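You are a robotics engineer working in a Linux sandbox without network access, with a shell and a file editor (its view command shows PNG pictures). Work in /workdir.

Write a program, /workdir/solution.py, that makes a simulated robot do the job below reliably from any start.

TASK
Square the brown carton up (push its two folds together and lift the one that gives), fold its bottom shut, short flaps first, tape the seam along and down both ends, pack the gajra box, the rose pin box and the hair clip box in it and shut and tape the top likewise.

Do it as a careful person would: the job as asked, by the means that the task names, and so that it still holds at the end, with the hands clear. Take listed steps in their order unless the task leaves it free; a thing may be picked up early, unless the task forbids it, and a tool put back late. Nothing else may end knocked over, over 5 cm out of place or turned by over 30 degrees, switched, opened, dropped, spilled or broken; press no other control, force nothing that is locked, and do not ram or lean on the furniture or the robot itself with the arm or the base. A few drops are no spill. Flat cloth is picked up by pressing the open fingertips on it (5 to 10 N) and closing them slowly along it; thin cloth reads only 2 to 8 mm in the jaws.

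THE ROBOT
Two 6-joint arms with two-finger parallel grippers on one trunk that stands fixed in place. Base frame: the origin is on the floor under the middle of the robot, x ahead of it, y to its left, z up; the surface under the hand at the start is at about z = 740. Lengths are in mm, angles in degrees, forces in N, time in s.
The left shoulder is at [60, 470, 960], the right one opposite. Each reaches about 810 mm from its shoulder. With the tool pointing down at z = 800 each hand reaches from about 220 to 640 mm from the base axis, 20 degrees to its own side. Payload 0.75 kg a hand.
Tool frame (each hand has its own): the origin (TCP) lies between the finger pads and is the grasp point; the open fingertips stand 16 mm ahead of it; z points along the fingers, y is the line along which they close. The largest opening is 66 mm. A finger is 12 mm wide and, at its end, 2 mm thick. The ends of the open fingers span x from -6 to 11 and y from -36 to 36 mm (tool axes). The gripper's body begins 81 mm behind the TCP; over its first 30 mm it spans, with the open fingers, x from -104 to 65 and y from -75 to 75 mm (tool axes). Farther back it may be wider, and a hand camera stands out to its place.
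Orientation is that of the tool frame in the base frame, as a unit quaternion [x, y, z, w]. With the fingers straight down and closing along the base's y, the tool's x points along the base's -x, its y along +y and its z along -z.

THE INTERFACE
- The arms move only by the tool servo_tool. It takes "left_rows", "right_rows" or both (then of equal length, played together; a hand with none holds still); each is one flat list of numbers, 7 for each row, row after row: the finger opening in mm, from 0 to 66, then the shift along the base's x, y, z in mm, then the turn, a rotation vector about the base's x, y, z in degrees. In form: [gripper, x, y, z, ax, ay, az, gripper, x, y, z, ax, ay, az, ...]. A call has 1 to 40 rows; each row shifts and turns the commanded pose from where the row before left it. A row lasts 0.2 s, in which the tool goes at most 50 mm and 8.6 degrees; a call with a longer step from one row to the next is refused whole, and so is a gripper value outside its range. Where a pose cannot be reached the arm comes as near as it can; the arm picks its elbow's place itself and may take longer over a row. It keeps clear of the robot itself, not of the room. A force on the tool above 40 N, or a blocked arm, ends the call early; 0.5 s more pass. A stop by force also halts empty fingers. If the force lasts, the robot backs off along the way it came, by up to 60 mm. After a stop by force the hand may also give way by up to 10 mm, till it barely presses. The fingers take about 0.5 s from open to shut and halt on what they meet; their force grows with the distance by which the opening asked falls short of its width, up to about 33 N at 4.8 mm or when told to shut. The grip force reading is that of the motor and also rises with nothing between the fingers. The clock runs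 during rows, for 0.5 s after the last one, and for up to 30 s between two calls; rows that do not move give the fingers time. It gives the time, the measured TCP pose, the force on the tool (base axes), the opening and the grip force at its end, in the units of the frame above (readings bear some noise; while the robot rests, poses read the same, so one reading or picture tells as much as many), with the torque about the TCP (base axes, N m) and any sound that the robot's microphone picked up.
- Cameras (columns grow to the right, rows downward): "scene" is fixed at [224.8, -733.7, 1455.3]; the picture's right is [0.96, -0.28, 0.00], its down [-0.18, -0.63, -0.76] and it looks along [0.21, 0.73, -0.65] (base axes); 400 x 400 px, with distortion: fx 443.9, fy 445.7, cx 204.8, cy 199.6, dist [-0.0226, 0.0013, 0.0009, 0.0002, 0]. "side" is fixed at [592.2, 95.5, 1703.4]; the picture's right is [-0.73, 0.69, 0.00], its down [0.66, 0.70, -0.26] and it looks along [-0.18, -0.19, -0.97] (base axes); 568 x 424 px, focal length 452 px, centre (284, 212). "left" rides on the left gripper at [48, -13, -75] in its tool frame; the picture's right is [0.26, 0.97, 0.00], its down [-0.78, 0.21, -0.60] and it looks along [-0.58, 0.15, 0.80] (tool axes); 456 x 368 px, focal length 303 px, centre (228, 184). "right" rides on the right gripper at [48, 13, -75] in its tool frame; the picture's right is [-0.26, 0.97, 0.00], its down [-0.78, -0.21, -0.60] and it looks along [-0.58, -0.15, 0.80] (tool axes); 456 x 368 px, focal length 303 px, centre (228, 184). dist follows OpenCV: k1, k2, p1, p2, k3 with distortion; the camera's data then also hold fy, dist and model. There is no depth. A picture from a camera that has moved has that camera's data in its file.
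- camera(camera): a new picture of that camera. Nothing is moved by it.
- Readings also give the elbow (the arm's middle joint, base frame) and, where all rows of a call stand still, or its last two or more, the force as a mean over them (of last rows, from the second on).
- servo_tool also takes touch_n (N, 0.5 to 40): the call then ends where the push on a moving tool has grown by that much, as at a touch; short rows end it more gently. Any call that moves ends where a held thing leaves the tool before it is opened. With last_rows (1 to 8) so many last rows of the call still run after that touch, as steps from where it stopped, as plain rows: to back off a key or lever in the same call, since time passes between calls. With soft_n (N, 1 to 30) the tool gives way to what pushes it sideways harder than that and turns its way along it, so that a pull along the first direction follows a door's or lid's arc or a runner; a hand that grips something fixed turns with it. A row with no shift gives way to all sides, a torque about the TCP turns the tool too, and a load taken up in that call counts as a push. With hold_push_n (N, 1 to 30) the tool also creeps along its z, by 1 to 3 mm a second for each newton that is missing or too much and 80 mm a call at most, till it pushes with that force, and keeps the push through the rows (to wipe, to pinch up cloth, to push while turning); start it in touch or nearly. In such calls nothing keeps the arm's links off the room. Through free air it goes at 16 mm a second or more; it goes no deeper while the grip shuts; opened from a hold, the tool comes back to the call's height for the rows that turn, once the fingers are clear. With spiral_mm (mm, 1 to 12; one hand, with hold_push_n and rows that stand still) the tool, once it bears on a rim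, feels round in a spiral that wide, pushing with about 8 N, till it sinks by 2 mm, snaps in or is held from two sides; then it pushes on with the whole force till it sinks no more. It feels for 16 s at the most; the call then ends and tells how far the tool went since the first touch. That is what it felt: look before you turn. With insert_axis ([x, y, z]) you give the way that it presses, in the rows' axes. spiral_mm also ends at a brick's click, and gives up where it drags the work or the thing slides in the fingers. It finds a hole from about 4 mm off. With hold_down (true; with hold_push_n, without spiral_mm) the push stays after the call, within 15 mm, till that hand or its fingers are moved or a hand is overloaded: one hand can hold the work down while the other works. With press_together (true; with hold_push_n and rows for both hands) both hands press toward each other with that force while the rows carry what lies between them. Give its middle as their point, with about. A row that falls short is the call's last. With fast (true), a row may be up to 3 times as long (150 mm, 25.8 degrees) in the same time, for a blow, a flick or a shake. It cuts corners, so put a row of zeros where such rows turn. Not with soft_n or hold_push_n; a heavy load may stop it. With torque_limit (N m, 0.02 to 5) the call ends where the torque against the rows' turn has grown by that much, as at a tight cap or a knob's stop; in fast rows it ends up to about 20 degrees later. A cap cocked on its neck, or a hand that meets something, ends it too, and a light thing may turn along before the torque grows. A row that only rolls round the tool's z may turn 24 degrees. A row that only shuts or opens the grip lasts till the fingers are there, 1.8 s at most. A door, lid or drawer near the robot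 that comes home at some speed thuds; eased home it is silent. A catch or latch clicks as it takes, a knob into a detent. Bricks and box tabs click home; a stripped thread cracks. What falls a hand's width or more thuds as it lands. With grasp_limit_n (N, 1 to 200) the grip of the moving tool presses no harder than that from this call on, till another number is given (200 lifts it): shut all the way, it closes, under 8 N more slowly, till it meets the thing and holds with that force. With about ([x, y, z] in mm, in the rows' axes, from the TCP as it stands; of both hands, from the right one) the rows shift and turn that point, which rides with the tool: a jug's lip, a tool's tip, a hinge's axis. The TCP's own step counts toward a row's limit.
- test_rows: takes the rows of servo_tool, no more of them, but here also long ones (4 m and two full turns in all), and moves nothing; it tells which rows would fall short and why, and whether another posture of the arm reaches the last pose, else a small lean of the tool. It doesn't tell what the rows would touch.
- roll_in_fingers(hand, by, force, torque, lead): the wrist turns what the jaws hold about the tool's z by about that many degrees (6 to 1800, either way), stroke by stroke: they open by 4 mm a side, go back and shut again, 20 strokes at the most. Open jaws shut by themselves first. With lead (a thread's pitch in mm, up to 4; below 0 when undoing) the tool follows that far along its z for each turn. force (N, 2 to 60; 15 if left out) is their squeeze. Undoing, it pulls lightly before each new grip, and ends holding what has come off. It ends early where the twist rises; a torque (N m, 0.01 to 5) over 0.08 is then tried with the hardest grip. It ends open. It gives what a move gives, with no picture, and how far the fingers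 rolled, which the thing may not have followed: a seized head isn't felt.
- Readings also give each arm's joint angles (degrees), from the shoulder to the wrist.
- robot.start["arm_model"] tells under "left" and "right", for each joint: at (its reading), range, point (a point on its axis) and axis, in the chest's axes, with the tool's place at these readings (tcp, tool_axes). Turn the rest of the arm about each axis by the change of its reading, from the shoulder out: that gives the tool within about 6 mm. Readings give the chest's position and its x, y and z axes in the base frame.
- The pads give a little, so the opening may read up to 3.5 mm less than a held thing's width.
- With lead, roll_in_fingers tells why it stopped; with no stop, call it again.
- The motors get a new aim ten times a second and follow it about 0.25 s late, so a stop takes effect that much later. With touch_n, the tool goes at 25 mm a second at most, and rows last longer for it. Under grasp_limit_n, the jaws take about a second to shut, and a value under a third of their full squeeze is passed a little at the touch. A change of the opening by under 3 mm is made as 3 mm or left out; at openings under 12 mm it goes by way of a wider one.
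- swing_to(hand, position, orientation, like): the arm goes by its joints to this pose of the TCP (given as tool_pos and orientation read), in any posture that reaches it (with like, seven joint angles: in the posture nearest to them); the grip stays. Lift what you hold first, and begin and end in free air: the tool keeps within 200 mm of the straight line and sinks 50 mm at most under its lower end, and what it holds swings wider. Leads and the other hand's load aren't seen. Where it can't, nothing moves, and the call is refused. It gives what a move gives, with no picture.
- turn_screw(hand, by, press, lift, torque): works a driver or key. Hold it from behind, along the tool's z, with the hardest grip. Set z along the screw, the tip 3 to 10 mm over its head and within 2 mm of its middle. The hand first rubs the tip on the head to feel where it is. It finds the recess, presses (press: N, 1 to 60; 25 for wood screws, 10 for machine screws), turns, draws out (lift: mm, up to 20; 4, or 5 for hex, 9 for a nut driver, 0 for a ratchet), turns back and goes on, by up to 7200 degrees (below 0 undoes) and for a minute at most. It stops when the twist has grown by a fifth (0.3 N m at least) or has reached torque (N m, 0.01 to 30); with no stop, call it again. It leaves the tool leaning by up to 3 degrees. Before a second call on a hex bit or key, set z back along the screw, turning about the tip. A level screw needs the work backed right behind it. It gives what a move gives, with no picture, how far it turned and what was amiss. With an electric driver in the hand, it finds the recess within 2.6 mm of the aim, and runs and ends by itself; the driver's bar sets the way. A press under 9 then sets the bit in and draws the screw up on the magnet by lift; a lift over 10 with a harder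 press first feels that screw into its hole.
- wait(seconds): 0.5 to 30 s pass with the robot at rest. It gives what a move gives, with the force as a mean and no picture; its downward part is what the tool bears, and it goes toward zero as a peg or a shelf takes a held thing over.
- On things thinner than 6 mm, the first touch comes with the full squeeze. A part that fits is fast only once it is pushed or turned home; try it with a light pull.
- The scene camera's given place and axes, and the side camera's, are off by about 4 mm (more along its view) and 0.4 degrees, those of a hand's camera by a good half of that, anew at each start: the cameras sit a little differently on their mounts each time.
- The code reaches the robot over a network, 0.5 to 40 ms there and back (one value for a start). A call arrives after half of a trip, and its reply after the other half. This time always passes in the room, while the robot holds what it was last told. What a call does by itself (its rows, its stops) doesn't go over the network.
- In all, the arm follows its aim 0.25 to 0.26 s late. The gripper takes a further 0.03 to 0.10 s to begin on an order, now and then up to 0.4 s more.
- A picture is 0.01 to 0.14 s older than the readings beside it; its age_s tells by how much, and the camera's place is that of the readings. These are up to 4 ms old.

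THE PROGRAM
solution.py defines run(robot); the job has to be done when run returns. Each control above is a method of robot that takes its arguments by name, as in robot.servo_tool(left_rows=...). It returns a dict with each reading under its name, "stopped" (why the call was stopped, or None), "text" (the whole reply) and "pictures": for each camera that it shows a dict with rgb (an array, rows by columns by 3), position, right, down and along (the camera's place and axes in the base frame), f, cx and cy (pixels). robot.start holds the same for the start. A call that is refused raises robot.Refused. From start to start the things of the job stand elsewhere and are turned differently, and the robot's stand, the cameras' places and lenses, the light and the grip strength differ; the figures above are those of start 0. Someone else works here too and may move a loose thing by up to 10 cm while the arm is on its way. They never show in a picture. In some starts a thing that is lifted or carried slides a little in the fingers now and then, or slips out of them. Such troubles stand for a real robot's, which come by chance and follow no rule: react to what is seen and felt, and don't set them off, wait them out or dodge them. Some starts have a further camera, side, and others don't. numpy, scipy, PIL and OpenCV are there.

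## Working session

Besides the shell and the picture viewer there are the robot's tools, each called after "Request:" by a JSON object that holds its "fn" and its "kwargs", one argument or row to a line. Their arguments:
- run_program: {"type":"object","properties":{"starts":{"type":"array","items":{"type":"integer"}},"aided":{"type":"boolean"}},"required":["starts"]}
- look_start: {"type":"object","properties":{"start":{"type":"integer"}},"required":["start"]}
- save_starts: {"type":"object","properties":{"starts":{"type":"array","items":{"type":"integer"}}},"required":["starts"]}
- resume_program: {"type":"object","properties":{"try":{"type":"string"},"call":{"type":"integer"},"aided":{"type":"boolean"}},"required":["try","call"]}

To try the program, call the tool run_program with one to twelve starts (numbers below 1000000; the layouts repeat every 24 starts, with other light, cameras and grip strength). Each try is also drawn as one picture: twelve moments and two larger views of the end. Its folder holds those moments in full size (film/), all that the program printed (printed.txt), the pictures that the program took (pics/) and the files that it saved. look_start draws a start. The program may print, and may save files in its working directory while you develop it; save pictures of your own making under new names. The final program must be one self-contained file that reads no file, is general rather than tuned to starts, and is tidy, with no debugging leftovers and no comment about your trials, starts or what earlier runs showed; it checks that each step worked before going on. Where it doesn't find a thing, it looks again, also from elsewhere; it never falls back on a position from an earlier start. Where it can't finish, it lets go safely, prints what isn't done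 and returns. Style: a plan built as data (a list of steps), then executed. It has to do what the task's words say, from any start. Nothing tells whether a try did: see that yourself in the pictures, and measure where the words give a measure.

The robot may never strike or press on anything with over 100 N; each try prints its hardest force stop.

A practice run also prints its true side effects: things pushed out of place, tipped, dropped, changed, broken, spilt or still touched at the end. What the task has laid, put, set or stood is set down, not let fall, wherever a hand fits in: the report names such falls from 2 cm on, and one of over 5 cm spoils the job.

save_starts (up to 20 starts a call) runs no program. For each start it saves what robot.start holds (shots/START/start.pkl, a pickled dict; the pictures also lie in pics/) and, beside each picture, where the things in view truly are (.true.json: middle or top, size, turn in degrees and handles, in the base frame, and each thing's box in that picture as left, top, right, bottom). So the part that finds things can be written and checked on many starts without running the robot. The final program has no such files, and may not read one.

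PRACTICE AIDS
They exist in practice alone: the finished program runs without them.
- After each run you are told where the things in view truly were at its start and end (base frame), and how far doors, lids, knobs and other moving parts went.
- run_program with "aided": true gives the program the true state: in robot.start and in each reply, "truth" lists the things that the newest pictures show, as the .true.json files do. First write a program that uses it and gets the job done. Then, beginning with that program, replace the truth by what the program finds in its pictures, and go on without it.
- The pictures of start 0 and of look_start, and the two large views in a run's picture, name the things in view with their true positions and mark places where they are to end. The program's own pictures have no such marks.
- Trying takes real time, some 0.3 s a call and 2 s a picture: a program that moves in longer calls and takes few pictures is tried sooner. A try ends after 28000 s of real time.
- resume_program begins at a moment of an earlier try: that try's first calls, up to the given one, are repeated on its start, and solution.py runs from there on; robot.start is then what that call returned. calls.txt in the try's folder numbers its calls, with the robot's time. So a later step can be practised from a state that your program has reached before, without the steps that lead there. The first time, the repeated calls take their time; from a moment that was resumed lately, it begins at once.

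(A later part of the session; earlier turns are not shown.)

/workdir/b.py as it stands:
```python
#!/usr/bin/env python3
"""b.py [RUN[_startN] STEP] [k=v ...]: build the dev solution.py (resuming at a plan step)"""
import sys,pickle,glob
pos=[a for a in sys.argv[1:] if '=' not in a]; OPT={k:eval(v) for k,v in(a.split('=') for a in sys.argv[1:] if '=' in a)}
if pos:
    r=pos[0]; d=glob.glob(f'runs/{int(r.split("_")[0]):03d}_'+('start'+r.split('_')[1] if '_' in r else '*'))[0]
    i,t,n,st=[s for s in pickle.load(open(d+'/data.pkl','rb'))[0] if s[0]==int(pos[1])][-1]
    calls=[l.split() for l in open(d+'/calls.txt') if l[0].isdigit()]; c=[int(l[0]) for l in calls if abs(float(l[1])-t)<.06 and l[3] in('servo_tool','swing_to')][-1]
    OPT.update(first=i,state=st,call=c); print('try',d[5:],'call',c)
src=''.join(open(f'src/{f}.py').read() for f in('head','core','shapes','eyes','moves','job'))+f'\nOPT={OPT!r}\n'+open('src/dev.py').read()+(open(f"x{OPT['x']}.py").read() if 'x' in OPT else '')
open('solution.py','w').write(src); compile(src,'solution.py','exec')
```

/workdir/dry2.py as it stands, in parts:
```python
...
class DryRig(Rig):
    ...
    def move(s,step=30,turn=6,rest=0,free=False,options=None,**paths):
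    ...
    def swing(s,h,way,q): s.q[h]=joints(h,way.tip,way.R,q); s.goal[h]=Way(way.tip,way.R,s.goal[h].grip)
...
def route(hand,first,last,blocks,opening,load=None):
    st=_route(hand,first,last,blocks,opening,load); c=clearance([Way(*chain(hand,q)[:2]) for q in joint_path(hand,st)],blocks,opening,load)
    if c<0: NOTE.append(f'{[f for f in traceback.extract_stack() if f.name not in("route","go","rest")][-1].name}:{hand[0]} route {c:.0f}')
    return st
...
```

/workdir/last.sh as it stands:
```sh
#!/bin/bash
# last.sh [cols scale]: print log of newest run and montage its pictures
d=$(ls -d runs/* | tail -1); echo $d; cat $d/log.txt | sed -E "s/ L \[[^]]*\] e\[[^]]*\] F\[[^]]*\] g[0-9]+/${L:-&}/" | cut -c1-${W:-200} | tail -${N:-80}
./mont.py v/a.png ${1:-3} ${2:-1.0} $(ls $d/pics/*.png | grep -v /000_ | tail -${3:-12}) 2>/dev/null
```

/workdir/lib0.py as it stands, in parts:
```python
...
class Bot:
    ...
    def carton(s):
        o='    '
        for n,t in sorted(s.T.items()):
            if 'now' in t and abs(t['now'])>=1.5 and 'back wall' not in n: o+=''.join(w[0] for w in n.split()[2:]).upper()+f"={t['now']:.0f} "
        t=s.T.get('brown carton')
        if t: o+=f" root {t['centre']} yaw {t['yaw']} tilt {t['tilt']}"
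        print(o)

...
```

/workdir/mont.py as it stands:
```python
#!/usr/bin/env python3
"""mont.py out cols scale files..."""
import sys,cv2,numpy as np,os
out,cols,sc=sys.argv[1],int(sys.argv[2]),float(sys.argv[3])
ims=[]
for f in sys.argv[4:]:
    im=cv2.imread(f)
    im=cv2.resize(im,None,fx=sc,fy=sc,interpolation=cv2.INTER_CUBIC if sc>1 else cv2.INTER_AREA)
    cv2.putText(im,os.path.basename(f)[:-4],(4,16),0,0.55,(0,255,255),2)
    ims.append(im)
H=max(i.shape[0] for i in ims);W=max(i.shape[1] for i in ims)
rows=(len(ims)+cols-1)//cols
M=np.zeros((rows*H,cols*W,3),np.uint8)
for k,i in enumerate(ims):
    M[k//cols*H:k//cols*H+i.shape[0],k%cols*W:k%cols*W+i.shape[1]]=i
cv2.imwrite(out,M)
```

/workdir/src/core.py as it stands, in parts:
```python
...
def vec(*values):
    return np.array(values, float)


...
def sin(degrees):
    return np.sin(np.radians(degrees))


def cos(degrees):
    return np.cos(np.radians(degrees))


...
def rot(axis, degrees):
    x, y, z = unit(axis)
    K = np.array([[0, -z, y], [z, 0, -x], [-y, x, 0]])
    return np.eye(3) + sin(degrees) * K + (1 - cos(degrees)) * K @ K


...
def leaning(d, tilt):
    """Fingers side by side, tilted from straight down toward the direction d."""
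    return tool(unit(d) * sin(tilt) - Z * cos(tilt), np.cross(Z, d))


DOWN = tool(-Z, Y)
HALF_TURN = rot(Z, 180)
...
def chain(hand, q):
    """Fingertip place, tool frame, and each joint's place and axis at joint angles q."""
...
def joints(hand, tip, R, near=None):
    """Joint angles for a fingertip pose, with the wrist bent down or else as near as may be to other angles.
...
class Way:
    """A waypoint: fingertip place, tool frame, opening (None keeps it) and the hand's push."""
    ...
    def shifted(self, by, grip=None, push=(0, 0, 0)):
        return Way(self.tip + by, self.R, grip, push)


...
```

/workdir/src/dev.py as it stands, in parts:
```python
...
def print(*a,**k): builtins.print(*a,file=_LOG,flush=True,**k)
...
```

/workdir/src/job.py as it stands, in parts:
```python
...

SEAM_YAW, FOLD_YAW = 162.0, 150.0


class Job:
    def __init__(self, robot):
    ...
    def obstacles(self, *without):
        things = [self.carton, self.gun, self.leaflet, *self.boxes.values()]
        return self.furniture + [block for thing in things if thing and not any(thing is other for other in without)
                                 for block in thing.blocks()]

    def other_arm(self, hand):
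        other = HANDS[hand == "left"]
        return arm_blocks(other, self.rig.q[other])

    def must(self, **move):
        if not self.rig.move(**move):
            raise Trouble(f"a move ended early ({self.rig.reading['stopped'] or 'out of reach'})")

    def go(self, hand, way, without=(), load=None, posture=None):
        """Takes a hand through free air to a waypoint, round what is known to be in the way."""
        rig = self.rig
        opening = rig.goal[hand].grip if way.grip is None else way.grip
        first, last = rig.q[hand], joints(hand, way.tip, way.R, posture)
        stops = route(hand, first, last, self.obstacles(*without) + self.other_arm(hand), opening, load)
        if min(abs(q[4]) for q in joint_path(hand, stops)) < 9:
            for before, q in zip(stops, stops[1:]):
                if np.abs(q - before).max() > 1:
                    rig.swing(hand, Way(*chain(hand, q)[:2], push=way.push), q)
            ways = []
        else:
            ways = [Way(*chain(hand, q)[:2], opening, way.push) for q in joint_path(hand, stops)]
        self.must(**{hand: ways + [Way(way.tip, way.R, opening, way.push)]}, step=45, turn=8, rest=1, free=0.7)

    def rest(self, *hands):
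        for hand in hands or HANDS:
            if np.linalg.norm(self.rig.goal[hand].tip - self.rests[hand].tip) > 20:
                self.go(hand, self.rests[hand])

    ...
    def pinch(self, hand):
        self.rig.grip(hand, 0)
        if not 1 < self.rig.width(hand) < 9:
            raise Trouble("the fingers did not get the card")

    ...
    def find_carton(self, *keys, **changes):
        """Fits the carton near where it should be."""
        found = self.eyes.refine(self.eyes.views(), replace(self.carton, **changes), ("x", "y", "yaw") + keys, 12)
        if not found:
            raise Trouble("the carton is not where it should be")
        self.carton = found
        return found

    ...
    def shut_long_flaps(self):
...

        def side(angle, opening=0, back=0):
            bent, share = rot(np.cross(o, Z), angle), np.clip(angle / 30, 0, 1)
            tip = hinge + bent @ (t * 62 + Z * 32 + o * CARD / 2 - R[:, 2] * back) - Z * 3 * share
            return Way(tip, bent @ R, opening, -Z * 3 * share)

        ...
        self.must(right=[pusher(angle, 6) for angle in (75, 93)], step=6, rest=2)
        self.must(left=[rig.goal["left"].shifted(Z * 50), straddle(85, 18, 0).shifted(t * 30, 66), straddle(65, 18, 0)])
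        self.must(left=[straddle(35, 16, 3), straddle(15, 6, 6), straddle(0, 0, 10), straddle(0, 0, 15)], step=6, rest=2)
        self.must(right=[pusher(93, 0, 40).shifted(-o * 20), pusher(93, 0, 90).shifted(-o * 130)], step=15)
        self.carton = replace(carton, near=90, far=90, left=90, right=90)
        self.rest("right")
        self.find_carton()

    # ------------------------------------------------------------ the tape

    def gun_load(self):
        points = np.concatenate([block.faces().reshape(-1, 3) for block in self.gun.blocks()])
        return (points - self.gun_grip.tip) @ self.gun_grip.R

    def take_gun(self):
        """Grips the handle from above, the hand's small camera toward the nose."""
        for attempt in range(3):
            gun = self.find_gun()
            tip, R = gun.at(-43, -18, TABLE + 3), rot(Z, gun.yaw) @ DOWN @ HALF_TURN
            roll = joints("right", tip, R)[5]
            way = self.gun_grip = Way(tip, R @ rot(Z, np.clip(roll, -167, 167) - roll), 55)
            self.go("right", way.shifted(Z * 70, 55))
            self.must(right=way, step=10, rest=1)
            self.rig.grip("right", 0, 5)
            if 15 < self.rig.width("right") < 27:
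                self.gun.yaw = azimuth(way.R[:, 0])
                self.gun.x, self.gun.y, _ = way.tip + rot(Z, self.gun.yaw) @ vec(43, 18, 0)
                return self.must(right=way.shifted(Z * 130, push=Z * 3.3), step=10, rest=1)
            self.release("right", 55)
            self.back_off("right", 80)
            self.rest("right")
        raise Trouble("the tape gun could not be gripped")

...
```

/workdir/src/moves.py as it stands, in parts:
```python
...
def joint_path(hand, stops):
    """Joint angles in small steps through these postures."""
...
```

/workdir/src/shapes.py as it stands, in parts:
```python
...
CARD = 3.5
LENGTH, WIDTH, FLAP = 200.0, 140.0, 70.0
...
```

```bash
cd /workdir; python3 - <<'E'
s=open('src/job.py').read()
a=s.index('        def side(angle, opening=0, back=0):'); b=s.index('    # ------------------------------------------------------------ the tape')
s=s[:a]+'''        def side(angle, opening=0, back=0, force=3):
            bent, share = rot(np.cross(o, Z), angle), np.clip(angle / 30, 0, 1)
            tip = hinge + bent @ (t * 62 + Z * 32 + o * CARD / 2 - R[:, 2] * back) - Z * 3 * share
            return Way(tip, bent @ R, opening, -Z * force * share - o * max(force - 3, 0))

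        def pusher(angle, force=0, off=0):
            normal = -o * cos(angle) + Z * sin(angle)
            tip = middle - o * WIDTH / 2 - t * 3 + (Z * cos(angle) + o * sin(angle)) * 50 + normal * (7 + off)
            return Way(tip, leaning(o, 35) @ HALF_TURN, 66, -normal * force)

        def straddle(height, across, force):
            return Way(middle + t * 78 + Z * (4 + height) + o * across, leaning(-t, 28), 66, -Z * force)

        presser = Way(middle - o * 10 - Z * 20, leaning(o, 15) @ HALF_TURN, 66)
        above = presser.shifted(-presser.R[:, 2] * 105, 66)
        self.go("right", above)
        self.go("left", side(carton.left, 44, 68))
        self.must(right=presser, left=side(carton.left, 44), step=10, rest=1)
        self.pinch("left")
        self.must(left=[side(angle) for angle in np.arange(carton.left, 46, 10)] + [side(52)], step=5, turn=4, rest=1)
        self.must(right=[above, pusher(0, 0, 30).shifted(Z * 50), pusher(0, 0, 25)], step=15)
        self.must(right=[pusher(0), pusher(0, 6), pusher(20, 8), pusher(40, 9)],
                  left=[side(52), side(52, force=7), side(52, force=8)], step=6)
        self.must(right=[pusher(60, 10), pusher(78, 11), pusher(93, 12)], left=[side(52, force=7), side(52, force=5), side(52)], step=6, rest=2)
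        rig.move(left=side(50, 22, force=0), rest=2)
        self.must(left=side(48, 22, 70, 0), step=12)
        self.must(left=[rig.goal["left"].shifted(Z * 50), straddle(85, 22, 0).shifted(t * 30, 66), straddle(65, 22, 0)])
        self.must(left=[straddle(43, 14, 4), straddle(32, 3, 6), straddle(17, -3, 9), straddle(0, -2, 13), straddle(0, 0, 15)], step=6, rest=2)
        self.must(right=[pusher(93, 0, 40).shifted(-o * 20), pusher(93, 0, 90).shifted(-o * 130)], step=15)
        self.carton = replace(carton, near=90, far=90, left=90, right=90)
        self.rest("right")
        self.find_carton()

'''+s[b:]
open('src/job.py','w').write(s)
E
./b.py 71 7 last=8 verbose=2
```

```text
try 071_start1 call 128
```

Request:
{"fn": "resume_program", "kwargs": {
  "try": "071_start1",
  "call": 128,
  "aided": true
}}

```text
start 1: the program ran to its end; ended at 384 s after 57 calls; force stops 0; side effects: carton back bottom is still touched; carton front bottom is still touched; tape gun is still touched; picture: runs/073_start1/film.png
truly, at the start (base frame, mm): brown carton middle [399.0, -132.0, 742.0], turned -96.0 degrees; gajra box middle [331.0, 94.0, 758.0], turned -87.0 degrees; brown carton inside top [360.0, -128.0, 813.0], turned -96.0 degrees; rose pin box middle [476.0, 47.0, 755.0], turned -46.0 degrees; hair clip box middle [611.0, 98.0, 757.0], turned 100.0 degrees; brown carton back wall middle [385.0, -271.0, 751.0], turned to 178.0 degrees (shut 90.0, open 0.0); brown carton back bottom flap middle [304.0, -263.0, 751.0], turned to 0.0 degrees (shut 90.0, open 0.0); brown carton right bottom flap middle [305.0, -293.0, 744.0], turned to -0.0 degrees (shut 90.0, open 0.0); brown carton front bottom flap middle [318.0, -124.0,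 742.0], turned to 0.0 degrees (shut 90.0, open 0.0); brown carton left wall middle [402.0, -102.0, 748.0], turned to 2.0 degrees (shut 90.0, open 0.0); brown carton left bottom flap middle [325.0, -94.0, 748.0], turned to 0.0 degrees (shut 90.0, open 0.0); brown carton back top flap middle [466.0, -279.0, 751.0], turned to 0.0 degrees (shut 90.0, open 0.0); brown carton front top flap middle [480.0, -140.0, 742.0], turned to 0.0 degrees (shut 90.0, open 0.0); brown carton left top flap middle [479.0, -110.0, 748.0], turned to 0.0 degrees (shut 90.0, open 0.0); red tape gun middle [471.0, -481.0, 769.0], turned 2.0 degrees; carton leaflet middle [741.0, -231.0, 873.0], turned -89.0 degrees
truly, at the end (base frame, mm): brown carton middle [351.0, -80.0, 857.0], turned -10.0 degrees; gajra box middle [321.0, 153.0, 758.0], turned -180.0 degrees; rose pin box middle [461.0, 154.0, 755.0], turned 0.0 degrees; hair clip box middle [611.0, 98.0, 757.0], turned 100.0 degrees; brown carton left bottom flap middle [298.0, 1.0, 898.0], turned to 90.0 degrees (shut 90.0, open 0.0); brown carton left wall middle [263.0, 8.0, 856.0], turned to 89.3 degrees (shut 90.0, open 0.0); red tape gun middle [596.0, -274.0, 1006.0], turned 106.0 degrees; brown carton front bottom flap middle [356.0, -45.0, 903.0], turned to 90.3 degrees (shut 90.0, open 0.0); brown carton back bottom flap middle [370.0, 26.0, 903.0], turned to 90.3 degrees (shut 90.0, open 0.0); brown carton back wall middle [376.0, 61.0, 857.0], turned to 90.7 degrees (shut 90.0, open 0.0); brown carton left top flap middle [263.0, 8.0, 779.0], turned to -0.4 degrees (shut 90.0, open 0.0); brown carton right bottom flap middle [428.0, -20.0, 900.0], turned to 90.0 degrees (shut 90.0, open 0.0); brown carton front top flap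 middle [351.0, -81.0, 776.0], turned to -0.7 degrees (shut 90.0, open 0.0); brown carton back top flap middle [377.0, 59.0, 776.0], turned to 2.9 degrees (shut 90.0, open 0.0); brown carton right wall middle [464.0, -26.0, 858.0], turned to 89.3 degrees (shut 90.0, open 0.0); carton leaflet middle [741.0, -231.0, 873.0], turned -89.0 degrees
truly, parts that move: brown carton back wall turns from 90 (shut) to 0 (open) degrees: 178 at the start, 90.7 to 178 on the way, 90.7 at the end; brown carton back bottom flap turns from 90 (shut) to 0 (open) degrees: 0 at the start, -1.5 to 90.3 on the way, 90.3 at the end; brown carton right bottom flap turns from 90 (shut) to 0 (open) degrees: -0 at the start, -0 to 93.6 on the way, 90 at the end; brown carton front bottom flap turns from 90 (shut) to 0 (open) degrees: 0 at the start, -0.4 to 90.4 on the way, 90.3 at the end; brown carton left wall turns from 90 (shut) to 0 (open) degrees: 2 at the start, 2 to 89.3 on the way, 89.3 at the end; brown carton left bottom flap turns from 90 (shut) to 0 (open) degrees: 0 at the start, 0 to 107.6 on the way, 90 at the end; brown carton back top flap turns from 90 (shut) to 0 (open) degrees: 0 at the start, 0 to 5.1 on the way, 2.9 at the end; brown carton front top flap turns from 90 (shut) to 0 (open) degrees: 0 at the start, -2.8 to 1.8 on the way, -0.7 at the end
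```

```bash
cd /workdir; W=230 ./last.sh 4 0.75 16
```

```text
runs/073_start1
== 7 shut the bottom's long flaps [288|128] T 354,-149,157 sh87 f81,0,79,-2
  carton 350,-147,158 sh88 f70,0,70,0 err -5,2,0 T 354,-149,157 sh87 f81,0,79,-2
   [299|133] R[320 -213 922] e[0 0 -1] F[0 0 1] g45 T 354,-149,157 sh87 f81,0,79,-2
   [301|135] R[321 -212 922] e[0 0 -2] F[0 0 2] g2 T 351,-142,162 sh87 f79,0,79,-1
   [306|137] R[333 -93 923] e[-1 0 1] F[1 0 2] g2 T 358,-20,167 sh87 f79,-0,79,-1
   [307|139] R[333 -93 921] e[-1 0 -1] F[0 0 1] g45 T 358,-20,167 sh87 f79,-0,79,-1
   [309|141] R[334 -92 1021] e[0 1 -1] F[0 0 -2] g45 T 358,-20,167 sh87 f79,-0,79,-1
  carton 351,-18,167 sh88 f70,0,70,0 err -6,2,1 T 358,-20,167 sh87 f79,-0,79,-1
   [334|149] L[309 66 933] e[0 0 0] F[-1 3 1] g44 R[350 -29 886] e[1 -1 4] F[-1 -1 5] g66 T 360,-14,167 sh87 f107,-0,94,-1
   [335|151] L[310 66 933] e[1 0 0] F[-2 4 1] g2 R[351 -29 885] e[2 -1 4] F[0 -2 5] g66 T 360,-16,167 sh87 f108,2,94,1
   [339|153] L[305 41 920] e[2 0 0] F[1 4 4] g3 R[350 -28 886] e[1 0 4] F[1 0 5] g66 T 360,-16,167 sh87 f107,2,93,49
   [343|155] L[304 40 920] e[1 0 0] F[0 4 5] g3 R[333 -120 950] e[2 -2 -1] F[0 0 0] g66 T 360,-16,167 sh88 f85,1,88,50
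   [346|157] L[303 41 918] e[0 0 -1] F[3 9 9] g2 R[343 -62 941] e[-2 -2 -4] F[-3 -8 3] g66 T 363,-12,170 sh89 f87,37,88,53
   [349|159] L[306 44 918] e[3 4 -1] F[-2 5 2] g2 R[349 -40 908] e[-1 -3 2] F[-4 -7 21] g66 T 364,-8,170 sh89 f90,90,90,52
   [350|161] L[306 43 919] e[3 2 -1] F[1 -2 -1] g22 R[349 -40 908] e[-1 -3 2] F[-4 -5 20] g66 T 365,-8,170 sh89 f90,90,90,41
   [352|163] L[239 28 945] e[0 -2 0] F[1 0 -1] g21 R[349 -40 908] e[-1 -2 2] F[-3 -4 18] g66 T 365,-8,169 sh89 f90,90,90,28
   [355|165] L[281 23 969] e[1 2 -2] F[-1 3 -2] g66 R[349 -40 908] e[-1 -2 2] F[-3 -3 19] g66 T 365,-8,169 sh89 f90,90,90,28
   [359|167] L[275 -1 908] e[0 0 2] F[1 0 21] g65 R[349 -39 908] e[-1 -2 2] F[-3 -3 20] g66 T 365,-7,169 sh89 f90,90,90,89
   [362|169] L[273 -3 908] e[-2 -3 2] F[1 -2 19] g65 R[324 -161 995] e[2 -1 -1] F[2 2 0] g66 T 364,-10,170 sh89 f90,90,90,90
  carton 358,-9,172 sh88 f90,90,90,90 err -6,0,2 T 364,-10,170 sh89 f90,90,90,90
== 8 tape the bottom [367|172] L[273 -3 908] e[-2 -3 2] F[1 -2 19] g65 T 364,-10,170 sh89 f90,90,90,90
  gun red t 469,-477,2 err -2,4,0
   [376|177] L[273 -3 908] e[-2 -3 2] F[1 -2 20] g65 R[427 -497 743] e[0 -1 0] F[1 0 1] g55 T 364,-10,170 sh89 f90,90,90,90
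   [378|179] L[273 -3 908] e[-2 -3 2] F[1 -2 20] g65 R[426 -495 741] e[-1 2 -2] F[0 0 0] g20 T 364,-10,170 sh89 f90,90,90,90
   [381|181] L[273 -3 908] e[-2 -3 2] F[1 -3 20] g65 R[427 -495 872] e[1 1 -1] F[0 0 -5] g20 T 364,-10,170 sh89 f90,90,90,90
!! FAILED Refused('it found no way there; nothing moved') ['go:782', 'swing:272', 'f:1424', 'call:68', '_answer:54']
[384|185] L[273 -3 908] e[-2 -3 2] F[0 -2 20] g65 R[643 -311 1029] e[ 2 -2 -12] F[2 1 -5] g20 lag36 T 364,-10,170 sh89 f90,90,90,90 roller[-230. -78. 76.] rel[ 2. -10. -7.]
real 93s
```

```bash
cd /workdir; cat g2.py; cat e27.py e28.py | head -80; tail -8 runs/073*/calls.txt | cut -c1-400
```

```text
from scipy.optimize import least_squares
def gunG(t,phi):
    gx=-Z*cos(phi)-t*sin(phi); gz=np.cross(Z,t); return np.column_stack([gx,np.cross(gz,gx),gz])
def takegun(b):
    T=b.T['red tape gun']; G=rot(Z,T['yaw']); p=vec(*T['centre'])+G@vec(-62,-18,0); p[2]=747; w=Way(p,G@DOWN,55)
    b.move(right=[w.shifted(Z*200,55),w.shifted(Z*60,55)],free=.8,rest=1); b.move(right=w,step=10,rest=1); b.grip('right',0,5); b.show('gripped',['right'])
    b.move(right=w.shifted(Z*110,push=Z*3.3),step=10,rest=3); b.show('lifted',['right'])
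def truegun(b):
    T=b.T['red tape gun']; c=vec(*T['centre']); d=c-vec(*T['handles'][0]); G0=b.pose('right')[1]@DOWN; G0=G0 if G0[:,0]@d>0 else b.pose('right')[1]@HALF_TURN@DOWN
    def f(w):
        G=rmat(w)@G0; return np.r_[G@vec(93.7,17.8,0)-d,(np.degrees(np.arccos(G[2,2]))-T['tilt'])*1.5,0.3*np.dot(w,G0[:,0])]
    G=rmat(least_squares(f,vec(0,0,0)).x)@G0
    return c+G@vec(141.5,-50.5,0),G
def heldupdate(b):
    r,G=truegun(b); p,R=b.pose('right'); b.memo['held']=(G.T@(p-r),G.T@R); print('   held',b.memo['held'][0],rvec(G.T@R@DOWN))
def gw(b,roller,t,phi,F=(0,0,0)):
    G=gunG(t,phi); off,rel=b.memo['held']; return Way(roller+G@off,G@rel,0,vec(*F)+Z*3.3)
def gshow(b,tag):
    r,G=truegun(b); m,t,o=frame(b,b.memo.get('zh',902)); d=r-m; R=b.pose('right')[1]
    fl=' '.join(f"{b.T[f'brown carton {n} {b.memo.get(chr(101),chr(98)+chr(111)+chr(116)+chr(116)+chr(111)+chr(109))} flap']['now']:.0f}" for n in('back','front'))
    print(f"[{b.reading['time_s']:.0f}] {tag} s,y,z {vec(d@t,d@o,d[2]-3.5).round()} phi {np.degrees(np.arctan2(-G[:,0]@t,-G[2,0])):.0f} gz {vec(G[:,2]@t,G[2,2]).__mul__(57).round()} slip {rvec((G.T@R@b.memo['held'][1].T).T).round()} F {b.force('right').round()} FL {b.force('left').round()} flaps {fl} m {m[:2].round()} {azimuth(t):.0f}",b.reading.get('sound',''))
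def gunflat(b,c,G,gx,z,pitch,g):
    p=c+G@vec(gx,-18,0); p[2]=z; return Way(p,G@rot(Y,-pitch)@DOWN,g)
def inhand(b,tag):
    r,G=truegun(b); p,R=b.pose('right'); q=G.T@(p-r)+vec(141.5,-50.5,769); print(f"   {tag}: tip gx,gy,z {q.round()} rel {rvec(G.T@R@DOWN).round()} w {b.width('right'):.1f} roller z {r[2]:.0f} F {b.force('right').round()}"); b.memo['held']=(G.T@(p-r),G.T@R)
def putgun(b,c,G):
    off,rel=b.memo['held']; r=c+G@vec(141.5,-50.5,0); r[2]=769; w=Way(r+G@off,G@rel,0,Z*3.3)
    b.move(right=[w.shifted(Z*120,0,Z*3.3),w.shifted(Z*40,0,Z*3.3)],step=25,turn=5,free=.8,rest=1); b.move(right=w.shifted(-Z*2),step=8,rest=2); b.grip('right',50); b.move(right=w.shifted(-w.R[:,2]*40+Z*50,50),step=15,rest=1); b.cam('side')
    T=b.T['red tape gun']; print('   put',T['centre'],T['yaw'],T['tilt'])
def lookat(b,h,target,pos,tag=''):
    """point the hand camera"""
    al=vec(-.58,.15*(1 if h=='left' else -1),.8); d=unit(target-pos); best=None
    for roll in range(0,360,10):
        R=rot(d,roll)@rot(np.cross(al,d),np.degrees(np.arccos(unit(al)@d))); w=Way(pos-R@vec(48,13*MIRROR[h],-91),R,66); mg=margin(h,[w])
        sc=min(mg,15)-np.abs(joints(h,w.tip,w.R)-b.q[h]).sum()/50-100*(w.tip[2]<770)
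        if best is None or sc>best[0]: best=(sc,w)
    return best[1]
def takeflip(b):
    T=b.T['red tape gun']; G=rot(Z,T['yaw']); p=vec(*T['centre'])+G@vec(-42,-18,0); p[2]=743; R=G@DOWN@HALF_TURN
    q6=joints('right',p,R)[5]; R=R@rot(Z,np.clip(q6,-168,168)-q6); print('q6',q6,joints('right',p,R)); w=Way(p,R,55)
    b.swing('right',w.shifted(Z*200,55),joints('right',p+Z*200,R)); b.show('swung',['right'])
    b.move(right=[w.shifted(Z*60,55)],free=.8,rest=1); b.move(right=w,step=10,rest=1); b.grip('right',0,5); b.cam('side'); inhand(b,'gripped')
    b.move(right=w.shifted(Z*150,push=Z*3.3),step=10,rest=3); b.cam('side'); inhand(b,'lifted')
def run(robot):
    b=Dev(robot)
    if robot.start['stopped']: return
    b.cam('side'); heldupdate(b)
    off,rel=b.memo['held']; c=vec(490,-437,0); G=rot(Z,2); r=c+G@vec(141.5,-50.5,0); r[2]=769+230; w=Way(r+G@off,G@rel,0,Z*3.3)
    print(joints('right',w.tip,w.R),b.q['right'])
    b.swing('right',w,joints('right',w.tip,w.R)); b.show('swung',['right']); b.cam('side'); heldupdate(b)
    putgun(b,c,G); b.shift('right',Z*120)
    takeflip(b)
    m,t,o=frame(b); top=m+Z*3.5
    w=gw(b,top-t*160+Z*60,t,0); q=joints('right',w.tip,w.R); q2=wrap(q*vec(1,1,1,1,-1,1)+vec(0,0,0,180,0,180)); print(q,q2)
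    g=b.goal['right']; b.move(right=Way(g.tip+Z*100,DOWN@rot(Z,60*np.sign(b.q['right'][5])),0,Z*3.3),turn=8,rest=1)
    b.swing('right',w,min((q,q2),key=lambda q:abs(q[5]))); b.show('swung',['right']); b.cam('side'); inhand(b,'hanging')
    R=leaning(-o,55); p=top+o*55
    b.move(left=[Way(p+Z*50+o*30,R,50),Way(p+Z*25+o*10,R,50)],step=20,rest=1,free=.7)
    b.move(left=Way(p,R,50,-Z*12),step=6,rest=2); b.cam('side','left'); gshow(b,'side hold'); b.show('',['left'])
def run(robot):
    b=Dev(robot)
    if robot.start['stopped']: return
    b.cam('side'); inhand(b,'now'); m,t,o=frame(b); top=m+Z*3.5
    def W(s,z,phi,F=(0,0,0)): return gw(b,top+t*s+Z*z,t,phi,F)
    def go(tag,*ws,cams=(),**k):
        ok=b.move(right=list(ws),rest=2,**{'step':4,'turn':3,**k}); b.cam(*cams); gshow(b,tag)
        if not ok: raise Trouble
    g=b.goal['right']; b.swing('right',g.shifted(Z*30+t*40,0,Z*3.3),wrap(b.q['right']*vec(1,1,1,1,-1,1)+vec(0,0,0,180,0,180))); b.cam('side'); inhand(b,'now')
    go('ready',W(-132,20,-20),W(-132,-40,-25),step=10,free=1,cams=['side']); inhand(b,'now')
    go('wall',W(-115,-45,-27,t*4),cams=['side'])
    go('up',W(-115,-20,-27,t*4),cams=['side'])
    go('edge',W(-115,0,-25,t*3),W(-112,9,-20,t*2),cams=['side'])
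    go('over',W(-104,14,-5,-Z*2),W(-85,11,10,-Z*3),cams=['side'])
    go('top',W(-40,11,25,-Z*4),cams=['side'])
    go('top',W(30,11,30,-Z*4),cams=['side'])
    go('top',W(85,11,40,-Z*4),cams=['side'])
    go('edge',W(100,11,48,-Z*3),W(110,7,55,-t*2-Z*2),W(113,-5,60,-t*3),cams=['side'])
    go('down',W(113,-50,60,-t*3),cams=['side'])
    go('cut',W(113,-50,40,-t*3),cams=['side'])
    go('away',W(150,-40,40),W(160,60,40),step=8,cams=['side','scene'])
177 375.8 s camera
178 377.7 s servo_tool
179 377.7 s camera
180 381.1 s servo_tool
181 381.1 s camera
182 383.6 s swing_to
183 383.6 s camera
184 383.6 s camera
```

```bash
cd /workdir; python3 - <<'E'
s=open('src/job.py').read()
a=s.index('    def go(self'); b=s.index('    def rest(self')
s=s[:a]+'''    def glide(self, hand, stops, opening, push):
        """Takes a hand by its joints through these postures."""
        path = joint_path(hand, [self.rig.q[hand]] + stops)
        self.must(**{hand: [Way(*chain(hand, q)[:2], opening, push) for q in path]}, step=45, turn=8, rest=1, free=0.7)

    def go(self, hand, way, without=(), load=None, posture=None):
        """Takes a hand through free air to a waypoint, round what is known to be in the way."""
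        opening = self.rig.goal[hand].grip if way.grip is None else way.grip
        first, last = self.rig.q[hand], joints(hand, way.tip, way.R, posture)
        stops = route(hand, first, last, self.obstacles(*without) + self.other_arm(hand), opening, load)
        if first[4] * last[4] < 0:
            self.rig.swing(hand, Way(*chain(hand, stops[1])[:2]), stops[1])
            self.rig.swing(hand, self.rests[hand], joints(hand, self.rests[hand].tip, self.rests[hand].R))
            return self.go(hand, way, without, load)
        self.glide(hand, stops[1:], opening, way.push)

'''+s[b:]
s=s.replace('''                return self.must(right=way.shifted(Z * 130, push=Z * 3.3), step=10, rest=1)
''','''                self.must(right=way.shifted(Z * 130, push=Z * 3.3), step=10, rest=1)
                return self.glide("right", HANGING, 0, Z * 3.3)
''')
s=s.replace('''        way = self.gun_grip
        self.go("right", way.shifted(Z * 110, 0, Z * 3.3), [self.gun], self.gun_load())
''','''        way = self.gun_grip
        above = way.shifted(Z * 130)
        self.glide("right", HANGING[::-1] + [joints("right", above.tip, above.R)], 0, Z * 3.3)
''')
s=s.replace('''SEAM_YAW, FOLD_YAW = 162.0, 150.0
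''','''SEAM_YAW, FOLD_YAW = 162.0, 150.0
# postures that turn the gun nose down and pass the straight wrist in its own plane
HANGING = [vec(5, -5, 92, 0, 70, 0), vec(5, -5, 92, 0, -17, 0), vec(10, -5, 90, -60, -24, 60)]
''')
open('src/job.py','w').write(s)
E
cat > t5.py <<'E'
exec(''.join(open(f'src/{f}.py').read() for f in('head','core','shapes','eyes','moves','job')))
np.set_printoptions(precision=0,suppress=True,linewidth=200)
grip = Way(vec(-190, 33, -24), rot(X, -8) @ rot(Y, -3) @ DOWN @ HALF_TURN)
for q0 in (vec(-4,20,100,0,60,167),vec(4,20,100,0,60,-167)):
  for q in joint_path('right',[q0]+HANGING+[vec(32,18,73,-103,-41,100)])[::3]:
    tip,R=chain('right',q)[:2]; G=R@grip.R.T; print(q,tip,tip-G@grip.tip,G[:,0].round(1)*10)
E
python3 t5.py
```

```text
[ -4.  19. 100.   0.  60. 160.] [ 480. -497.  865.] [ 673. -478.  877.] [10.  3. -0.]
[ -2.  16.  99.   0.  62. 139.] [ 487. -489.  893.] [ 658. -399.  913.] [ 8.  6. -0.]
[ -1.  13.  98.   0.  63. 118.] [ 491. -480.  921.] [ 615. -332.  944.] [5. 9. 0.]
[-0. 10. 97.  0. 64. 97.] [ 493. -472.  949.] [ 552. -288.  968.] [ 1. 10. -0.]
[ 1.  6. 96.  0. 65. 77.] [ 493. -463.  978.] [ 479. -270.  985.] [-2. 10. -1.]
[ 2.  3. 95.  0. 67. 56.] [ 491. -455. 1006.] [ 408. -280.  995.] [-6.  8. -2.]
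[ 3.  0. 94.  0. 68. 35.] [ 487. -447. 1035.] [ 348. -316. 1001.] [-8.  5. -3.]
[ 4. -3. 93.  0. 69. 14.] [ 481. -439. 1063.] [ 308. -371. 1008.] [-9.  2. -4.]
[ 5. -5. 92.  0. 63.  0.] [ 498. -432. 1092.] [ 326. -411. 1006.] [-8. -1. -5.]
[ 5. -5. 92.  0. 43.  0.] [ 556. -427. 1140.] [ 423. -402. 1001.] [-6. -1. -8.]
[ 5. -5. 92.  0. 23.  0.] [ 594. -423. 1205.] [ 516. -394. 1030.] [ -3.  -0. -10.]
[ 5. -5. 92.  0.  3.  0.] [ 607. -422. 1279.] [ 594. -387. 1089.] [  1.   0. -10.]
[  5.  -5.  92.   0. -17.   0.] [ 594. -423. 1354.] [ 647. -382. 1171.] [ 4.  0. -9.]
[  7.  -5.  91. -20. -19.  20.] [ 585. -384. 1363.] [ 639. -339. 1182.] [ 4.  1. -9.]
[  8.  -5.  91. -40. -22.  40.] [ 575. -343. 1363.] [ 620. -296. 1179.] [ 4.  1. -9.]
[ 10.  -5.  90. -60. -24.  60.] [ 564. -304. 1351.] [ 591. -261. 1164.] [ 3.  1. -9.]
[ 19.   5.  83. -78. -31.  77.] [ 559. -178. 1297.] [ 554. -150. 1105.] [  2.   1. -10.]
[ 29.  15.  75. -97. -39.  94.] [ 524.  -62. 1218.] [ 484.  -71. 1028.] [  0.  -0. -10.]
[   4.   19.  100.    0.   60. -160.] [ 480. -440.  865.] [ 653. -527.  877.] [10. -3. -0.]
[   4.   16.   99.    0.   62. -139.] [ 486. -439.  893.] [ 616. -582.  910.] [ 8. -6. -0.]
[   4.   13.   98.    0.   63. -118.] [ 490. -438.  921.] [ 561. -618.  937.] [ 5. -8.  0.]
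[  4.  10.  97.   0.  64. -97.] [ 492. -437.  949.] [ 494. -631.  956.] [  2. -10.  -0.]
[  5.   6.  96.   0.  65. -77.] [ 492. -436.  978.] [ 427. -619.  970.] [ -1. -10.  -1.]
[  5.   3.  95.   0.  67. -56.] [ 490. -435. 1006.] [ 367. -583.  979.] [-5. -9. -2.]
[  5.   0.  94.   0.  68. -35.] [ 486. -434. 1035.] [ 322. -528.  988.] [-7. -6. -3.]
[  5.  -3.  93.   0.  69. -14.] [ 481. -434. 1063.] [ 298. -460. 1002.] [-9. -3. -4.]
[ 5. -5. 92.  0. 63.  0.] [ 498. -432. 1092.] [ 326. -411. 1006.] [-8. -1. -5.]
[ 5. -5. 92.  0. 43.  0.] [ 556. -427. 1140.] [ 423. -402. 1001.] [-6. -1. -8.]
[ 5. -5. 92.  0. 23.  0.] [ 594. -423. 1205.] [ 516. -394. 1030.] [ -3.  -0. -10.]
[ 5. -5. 92.  0.  3.  0.] [ 607. -422. 1279.] [ 594. -387. 1089.] [  1.   0. -10.]
[  5.  -5.  92.   0. -17.   0.] [ 594. -423. 1354.] [ 647. -382. 1171.] [ 4.  0. -9.]
[  7.  -5.  91. -20. -19.  20.] [ 585. -384. 1363.] [ 639. -339. 1182.] [ 4.  1. -9.]
[  8.  -5.  91. -40. -22.  40.] [ 575. -343. 1363.] [ 620. -296. 1179.] [ 4.  1. -9.]
[ 10.  -5.  90. -60. -24.  60.] [ 564. -304. 1351.] [ 591. -261. 1164.] [ 3.  1. -9.]
[ 19.   5.  83. -78. -31.  77.] [ 559. -178. 1297.] [ 554. -150. 1105.] [  2.   1. -10.]
[ 29.  15.  75. -97. -39.  94.] [ 524.  -62. 1218.] [ 484.  -71. 1028.] [  0.  -0. -10.]
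```

```bash
cd /workdir; sed -i 's/self.must(right=way.shifted(Z \* 130, push=Z \* 3.3), step=10, rest=1)/self.must(right=way.shifted(Z * 160, push=Z * 3.3), step=12)/; s/above = way.shifted(Z \* 130)/above = way.shifted(Z * 160)/' src/job.py; ./b.py 73 8 last=8 verbose=2
```

```text
try 073_start1 call 170
```

Request:
{"fn": "resume_program", "kwargs": {
  "try": "073_start1",
  "call": 170,
  "aided": true
}}

```text
start 1: the program ran to its end; ended at 515 s after 71 calls; force stops 0; side effects: none; picture: runs/074_start1/film.png
truly, at the start (base frame, mm): brown carton middle [399.0, -132.0, 742.0], turned -96.0 degrees; gajra box middle [331.0, 94.0, 758.0], turned -87.0 degrees; brown carton inside top [360.0, -128.0, 813.0], turned -96.0 degrees; rose pin box middle [476.0, 47.0, 755.0], turned -46.0 degrees; hair clip box middle [611.0, 98.0, 757.0], turned 100.0 degrees; brown carton back wall middle [385.0, -271.0, 751.0], turned to 178.0 degrees (shut 90.0, open 0.0); brown carton back bottom flap middle [304.0, -263.0, 751.0], turned to 0.0 degrees (shut 90.0, open 0.0); brown carton right bottom flap middle [305.0, -293.0, 744.0], turned to -0.0 degrees (shut 90.0, open 0.0); brown carton front bottom flap middle [318.0, -124.0, 742.0], turned to 0.0 degrees (shut 90.0, open 0.0); brown carton left wall middle [402.0, -102.0, 748.0], turned to 2.0 degrees (shut 90.0, open 0.0); brown carton left bottom flap middle [325.0, -94.0, 748.0], turned to 0.0 degrees (shut 90.0, open 0.0); brown carton back top flap middle [466.0, -279.0, 751.0], turned to 0.0 degrees (shut 90.0, open 0.0); brown carton front top flap middle [480.0, -140.0, 742.0], turned to 0.0 degrees (shut 90.0, open 0.0); brown carton left top flap middle [479.0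, -110.0, 748.0], turned to 0.0 degrees (shut 90.0, open 0.0); red tape gun middle [471.0, -481.0, 769.0], turned 2.0 degrees; carton leaflet middle [741.0, -231.0, 873.0], turned -89.0 degrees
truly, at the end (base frame, mm): brown carton middle [331.0, -83.0, 856.0], turned -13.0 degrees; gajra box middle [321.0, 153.0, 758.0], turned -180.0 degrees; brown carton inside top [348.0, -13.0, 896.0], turned -13.0 degrees; rose pin box middle [461.0, 154.0, 755.0], turned 0.0 degrees; hair clip box middle [611.0, 98.0, 757.0], turned 100.0 degrees; red tape gun middle [486.0, -468.0, 769.0], turned 15.0 degrees; brown carton back bottom flap middle [357.0, 30.0, 924.0], turned to 52.7 degrees (shut 90.0, open 0.0); silk kerchief middle [463.0, -741.0, 765.0], its own corners [[355.0, -760.0, 804.0], [375.0, -645.0, 740.0], [603.0, -779.0, 741.0], [513.0, -865.0, 776.0]], 27% lying open; brown carton back wall middle [364.0, 57.0, 856.0], turned to 89.9 degrees (shut 90.0, open 0.0); brown carton left bottom flap middle [283.0, 3.0, 900.0], turned to 87.1 degrees (shut 90.0, open 0.0); brown carton left wall middle [248.0, 11.0, 856.0], turned to 90.1 degrees (shut 90.0, open 0.0); brown carton back top flap middle [364.0, 58.0, 775.0], turned to -1.2 degrees (shut 90.0, open 0.0)
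truly, parts that move: brown carton back wall turns from 90 (shut) to 0 (open) degrees: 178 at the start, 89.9 to 178 on the way, 89.9 at the end; brown carton back bottom flap turns from 90 (shut) to 0 (open) degrees: 0 at the start, -1.5 to 90.3 on the way, 52.7 at the end; brown carton right bottom flap turns from 90 (shut) to 0 (open) degrees: -0 at the start, -0 to 93.6 on the way, 86.8 at the end; brown carton front bottom flap turns from 90 (shut) to 0 (open) degrees: 0 at the start, -0.4 to 90.4 on the way, 48.1 at the end; brown carton left wall turns from 90 (shut) to 0 (open) degrees: 2 at the start, 2 to 90.1 on the way, 90.1 at the end; brown carton left bottom flap turns from 90 (shut) to 0 (open) degrees: 0 at the start, 0 to 107.6 on the way, 87.1 at the end; brown carton back top flap turns from 90 (shut) to 0 (open) degrees: 0 at the start, -10.6 to 5.1 on the way, -1.2 at the end; brown carton front top flap turns from 90 (shut) to 0 (open) degrees: 0 at the start, -2.8 to 6.1 on the way, 0 at the end
```

```bash
cd /workdir; W=230 ./last.sh 4 0.75 16
```

```text
runs/074_start1
== 8 tape the bottom [367|170] L[273 -3 908] e[-2 -3 3] F[1 -2 20] g65 T 364,-10,170 sh89 f90,90,90,90
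  gun red t 469,-477,2 err -2,4,0
   [375|175] L[273 -3 908] e[-2 -3 2] F[1 -2 19] g65 R[427 -496 743] e[0 0 0] F[0 -1 1] g55 T 364,-10,170 sh89 f90,90,90,90
   [377|177] L[273 -3 908] e[-2 -3 2] F[1 -2 20] g65 R[425 -495 741] e[-1 1 -2] F[0 0 1] g20 T 364,-10,170 sh89 f90,90,90,90
   [381|179] L[273 -3 908] e[-2 -3 2] F[2 -2 20] g65 R[428 -495 899] e[1 1 -4] F[0 0 -6] g20 T 364,-10,170 sh89 f90,90,90,90 roller[-316. -425. -96.] rel[ 1. -37. -5.]
   [399|186] L[274 -2 908] e[-1 -2 2] F[3 -3 18] g66 R[411 9 1117] e[-2 2 23] F[0 -1 8] g19 T 364,-9,169 sh89 f90,90,90,90 roller[-65. 47. 14.] rel[-2. -15. -4.]
   [410|191] L[274 -2 908] e[-1 -2 2] F[0 -1 20] g66 R[432 4 1154] e[2 0 1] F[-3 -2 -5] g19 T 364,-8,169 sh89 f90,90,90,90 roller[-70. 39. 47.] rel[-1. -16. -6.]
   [411|193] L[255 3 954] e[0 0 -2] F[0 0 -2] g66 R[432 4 1154] e[2 0 1] F[-4 -2 -5] g19 T 353,-6,168 sh89 f88,53,88,56 roller[-83. 41. 47.] rel[-1. -16. -6.]
   [420|196] L[362 42 912] e[-3 0 7] F[-4 5 22] g50 lag27 R[432 4 1154] e[2 0 1] F[-3 -2 -5] g19 T 351,-16,168 sh89 f89,53,89,83 roller[-80. 52. 47.] rel[ 0. -17. -6.]
   [426|198] L[362 42 912] e[-3 0 7] F[-3 4 23] g50 lag27 R[602 -21 1028] e[1 -1 5] F[-7 -2 -4] g19 lag28 T 351,-16,168 sh89 f89,53,89,83 roller[-150. 50. -63.] rel[ 0. -15. -6.]
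   [430|202] L[362 42 912] e[-3 0 7] F[-4 4 22] g50 lag27 R[560 -26 1016] e[17 -14 -5] F[10 1 -5] g19 lag46 T 351,-16,168 sh89 f89,53,89,83 roller[-116. 42. -76.] rel[ 0. -15. -8.]
   [433|206] L[362 42 912] e[-3 0 7] F[-3 4 22] g50 lag27 R[536 -15 1067] e[9 -5 -8] F[8 2 -5] g19 lag44 T 351,-16,168 sh89 f89,53,89,83 roller[-117. 27. -35.] rel[ 0. -10. -9.]
   [439|210] L[362 42 912] e[-3 0 7] F[-4 5 22] g50 lag27 R[451 -1 1089] e[10 -4 -6] F[5 2 -5] g19 lag37 T 351,-16,168 sh89 f89,53,89,83 roller[-117. 24. -17.] rel[2. -9. -6.]
   HEARD rip, snap
   [453|215] L[363 41 911] e[-2 -1 6] F[-1 3 22] g50 lag26 R[144 47 1056] e[1 1 4] F[0 0 -1] g19 T 346,-22,165 sh90 f89,53,89,83 roller[67. 12. 18.] rel[2. -6. -7.]
   [460|219] L[363 41 911] e[-2 -1 6] F[-2 2 20] g50 lag26 R[107 53 997] e[0 2 2] F[-1 1 -1] g19 T 346,-22,165 sh90 f90,48,90,89 roller[69. 11. 12.] rel[2. -6. -7.]
   [462|223] L[363 41 911] e[-2 -1 6] F[-1 1 20] g50 lag26 R[108 54 970] e[-2 3 10] F[-2 1 3] g20 T 346,-22,165 sh90 f90,48,90,90 roller[58. 11. 11.] rel[ 3. -4. -13.]
   [480|229] L[363 41 912] e[-2 -2 7] F[-1 3 23] g50 lag27 R[274 29 1161] e[2 2 -1] F[-2 -3 -5] g19 T 345,-23,166 sh90 f88,48,88,71 roller[10. 11. 62.] rel[3. -5. -6.]
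   [482|231] L[370 71 963] e[1 -1 -2] F[0 1 -2] g50 R[274 29 1161] e[2 2 -1] F[-1 -3 -5] g19 T 348,-13,166 sh90 f87,48,87,53 roller[11. 1. 62.] rel[3. -5. -6.]
   [500|235] L[371 71 963] e[1 -1 -2] F[0 0 -2] g50 R[426 -499 745] e[-1 -2 2] F[0 -1 1] g18 T 348,-13,166 sh90 f87,48,87,53
   [502|237] L[371 71 963] e[1 -1 -2] F[0 0 -2] g50 R[424 -499 744] e[-2 -2 1] F[0 0 1] g55 T 348,-13,166 sh90 f87,48,87,53
   [504|239] L[371 71 963] e[1 -1 -2] F[0 1 -2] g50 R[428 -499 824] e[1 -2 1] F[0 1 -1] g55 T 348,-13,166 sh90 f87,48,87,53
== END [515|241] T 348,-13,166 sh90 f87,48,87,53
real 186s
```

```bash
cd /workdir; ls runs/074*/pics | tr '\n' ' '; ./mont.py v/a.png 3 1.0 $(ls runs/074*/pics/*.png | sed -n '5,16p')
```

```text
213_side.json 213_side.png 214_scene.json 214_scene.png 217_side.json 217_side.png 219_side.json 219_side.png 221_side.json 221_side.png 226_side.json 226_side.png 227_scene.json 227_scene.png 229_side.json 229_side.png 230_side.json 230_side.png 231_scene.json 231_scene.png 234_side.json 234_side.png 236_side.json 236_side.png 240_side.json 240_side.png 242_side.json 242_side.png 243_side.json 243_side.png 244_scene.json 244_scene.png 246_side.json 246_side.png 247_side.json 247_side.png 248_scene.json 248_scene.png 250_side.json 250_side.png 251_side.json 251_side.png 252_scene.json 252_scene.png 254_side.json 254_side.png 255_side.json 255_side.png 256_scene.json 256_scene.png 259_side.json 259_side.png 260_side.json 260_side.png 261_scene.json 261_scene.png 263_side.json 263_side.png 264_side.json 264_side.png 265_scene.json 265_scene.png 267_side.json 267_side.png 268_side.json 268_side.png 269_scene.json 269_scene.png 273_side.json 273_side.png 275_side.json 275_side.png 280_side.json 280_side.png 282_side.json 282_side.png 284_side.json 284_side.png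 
```

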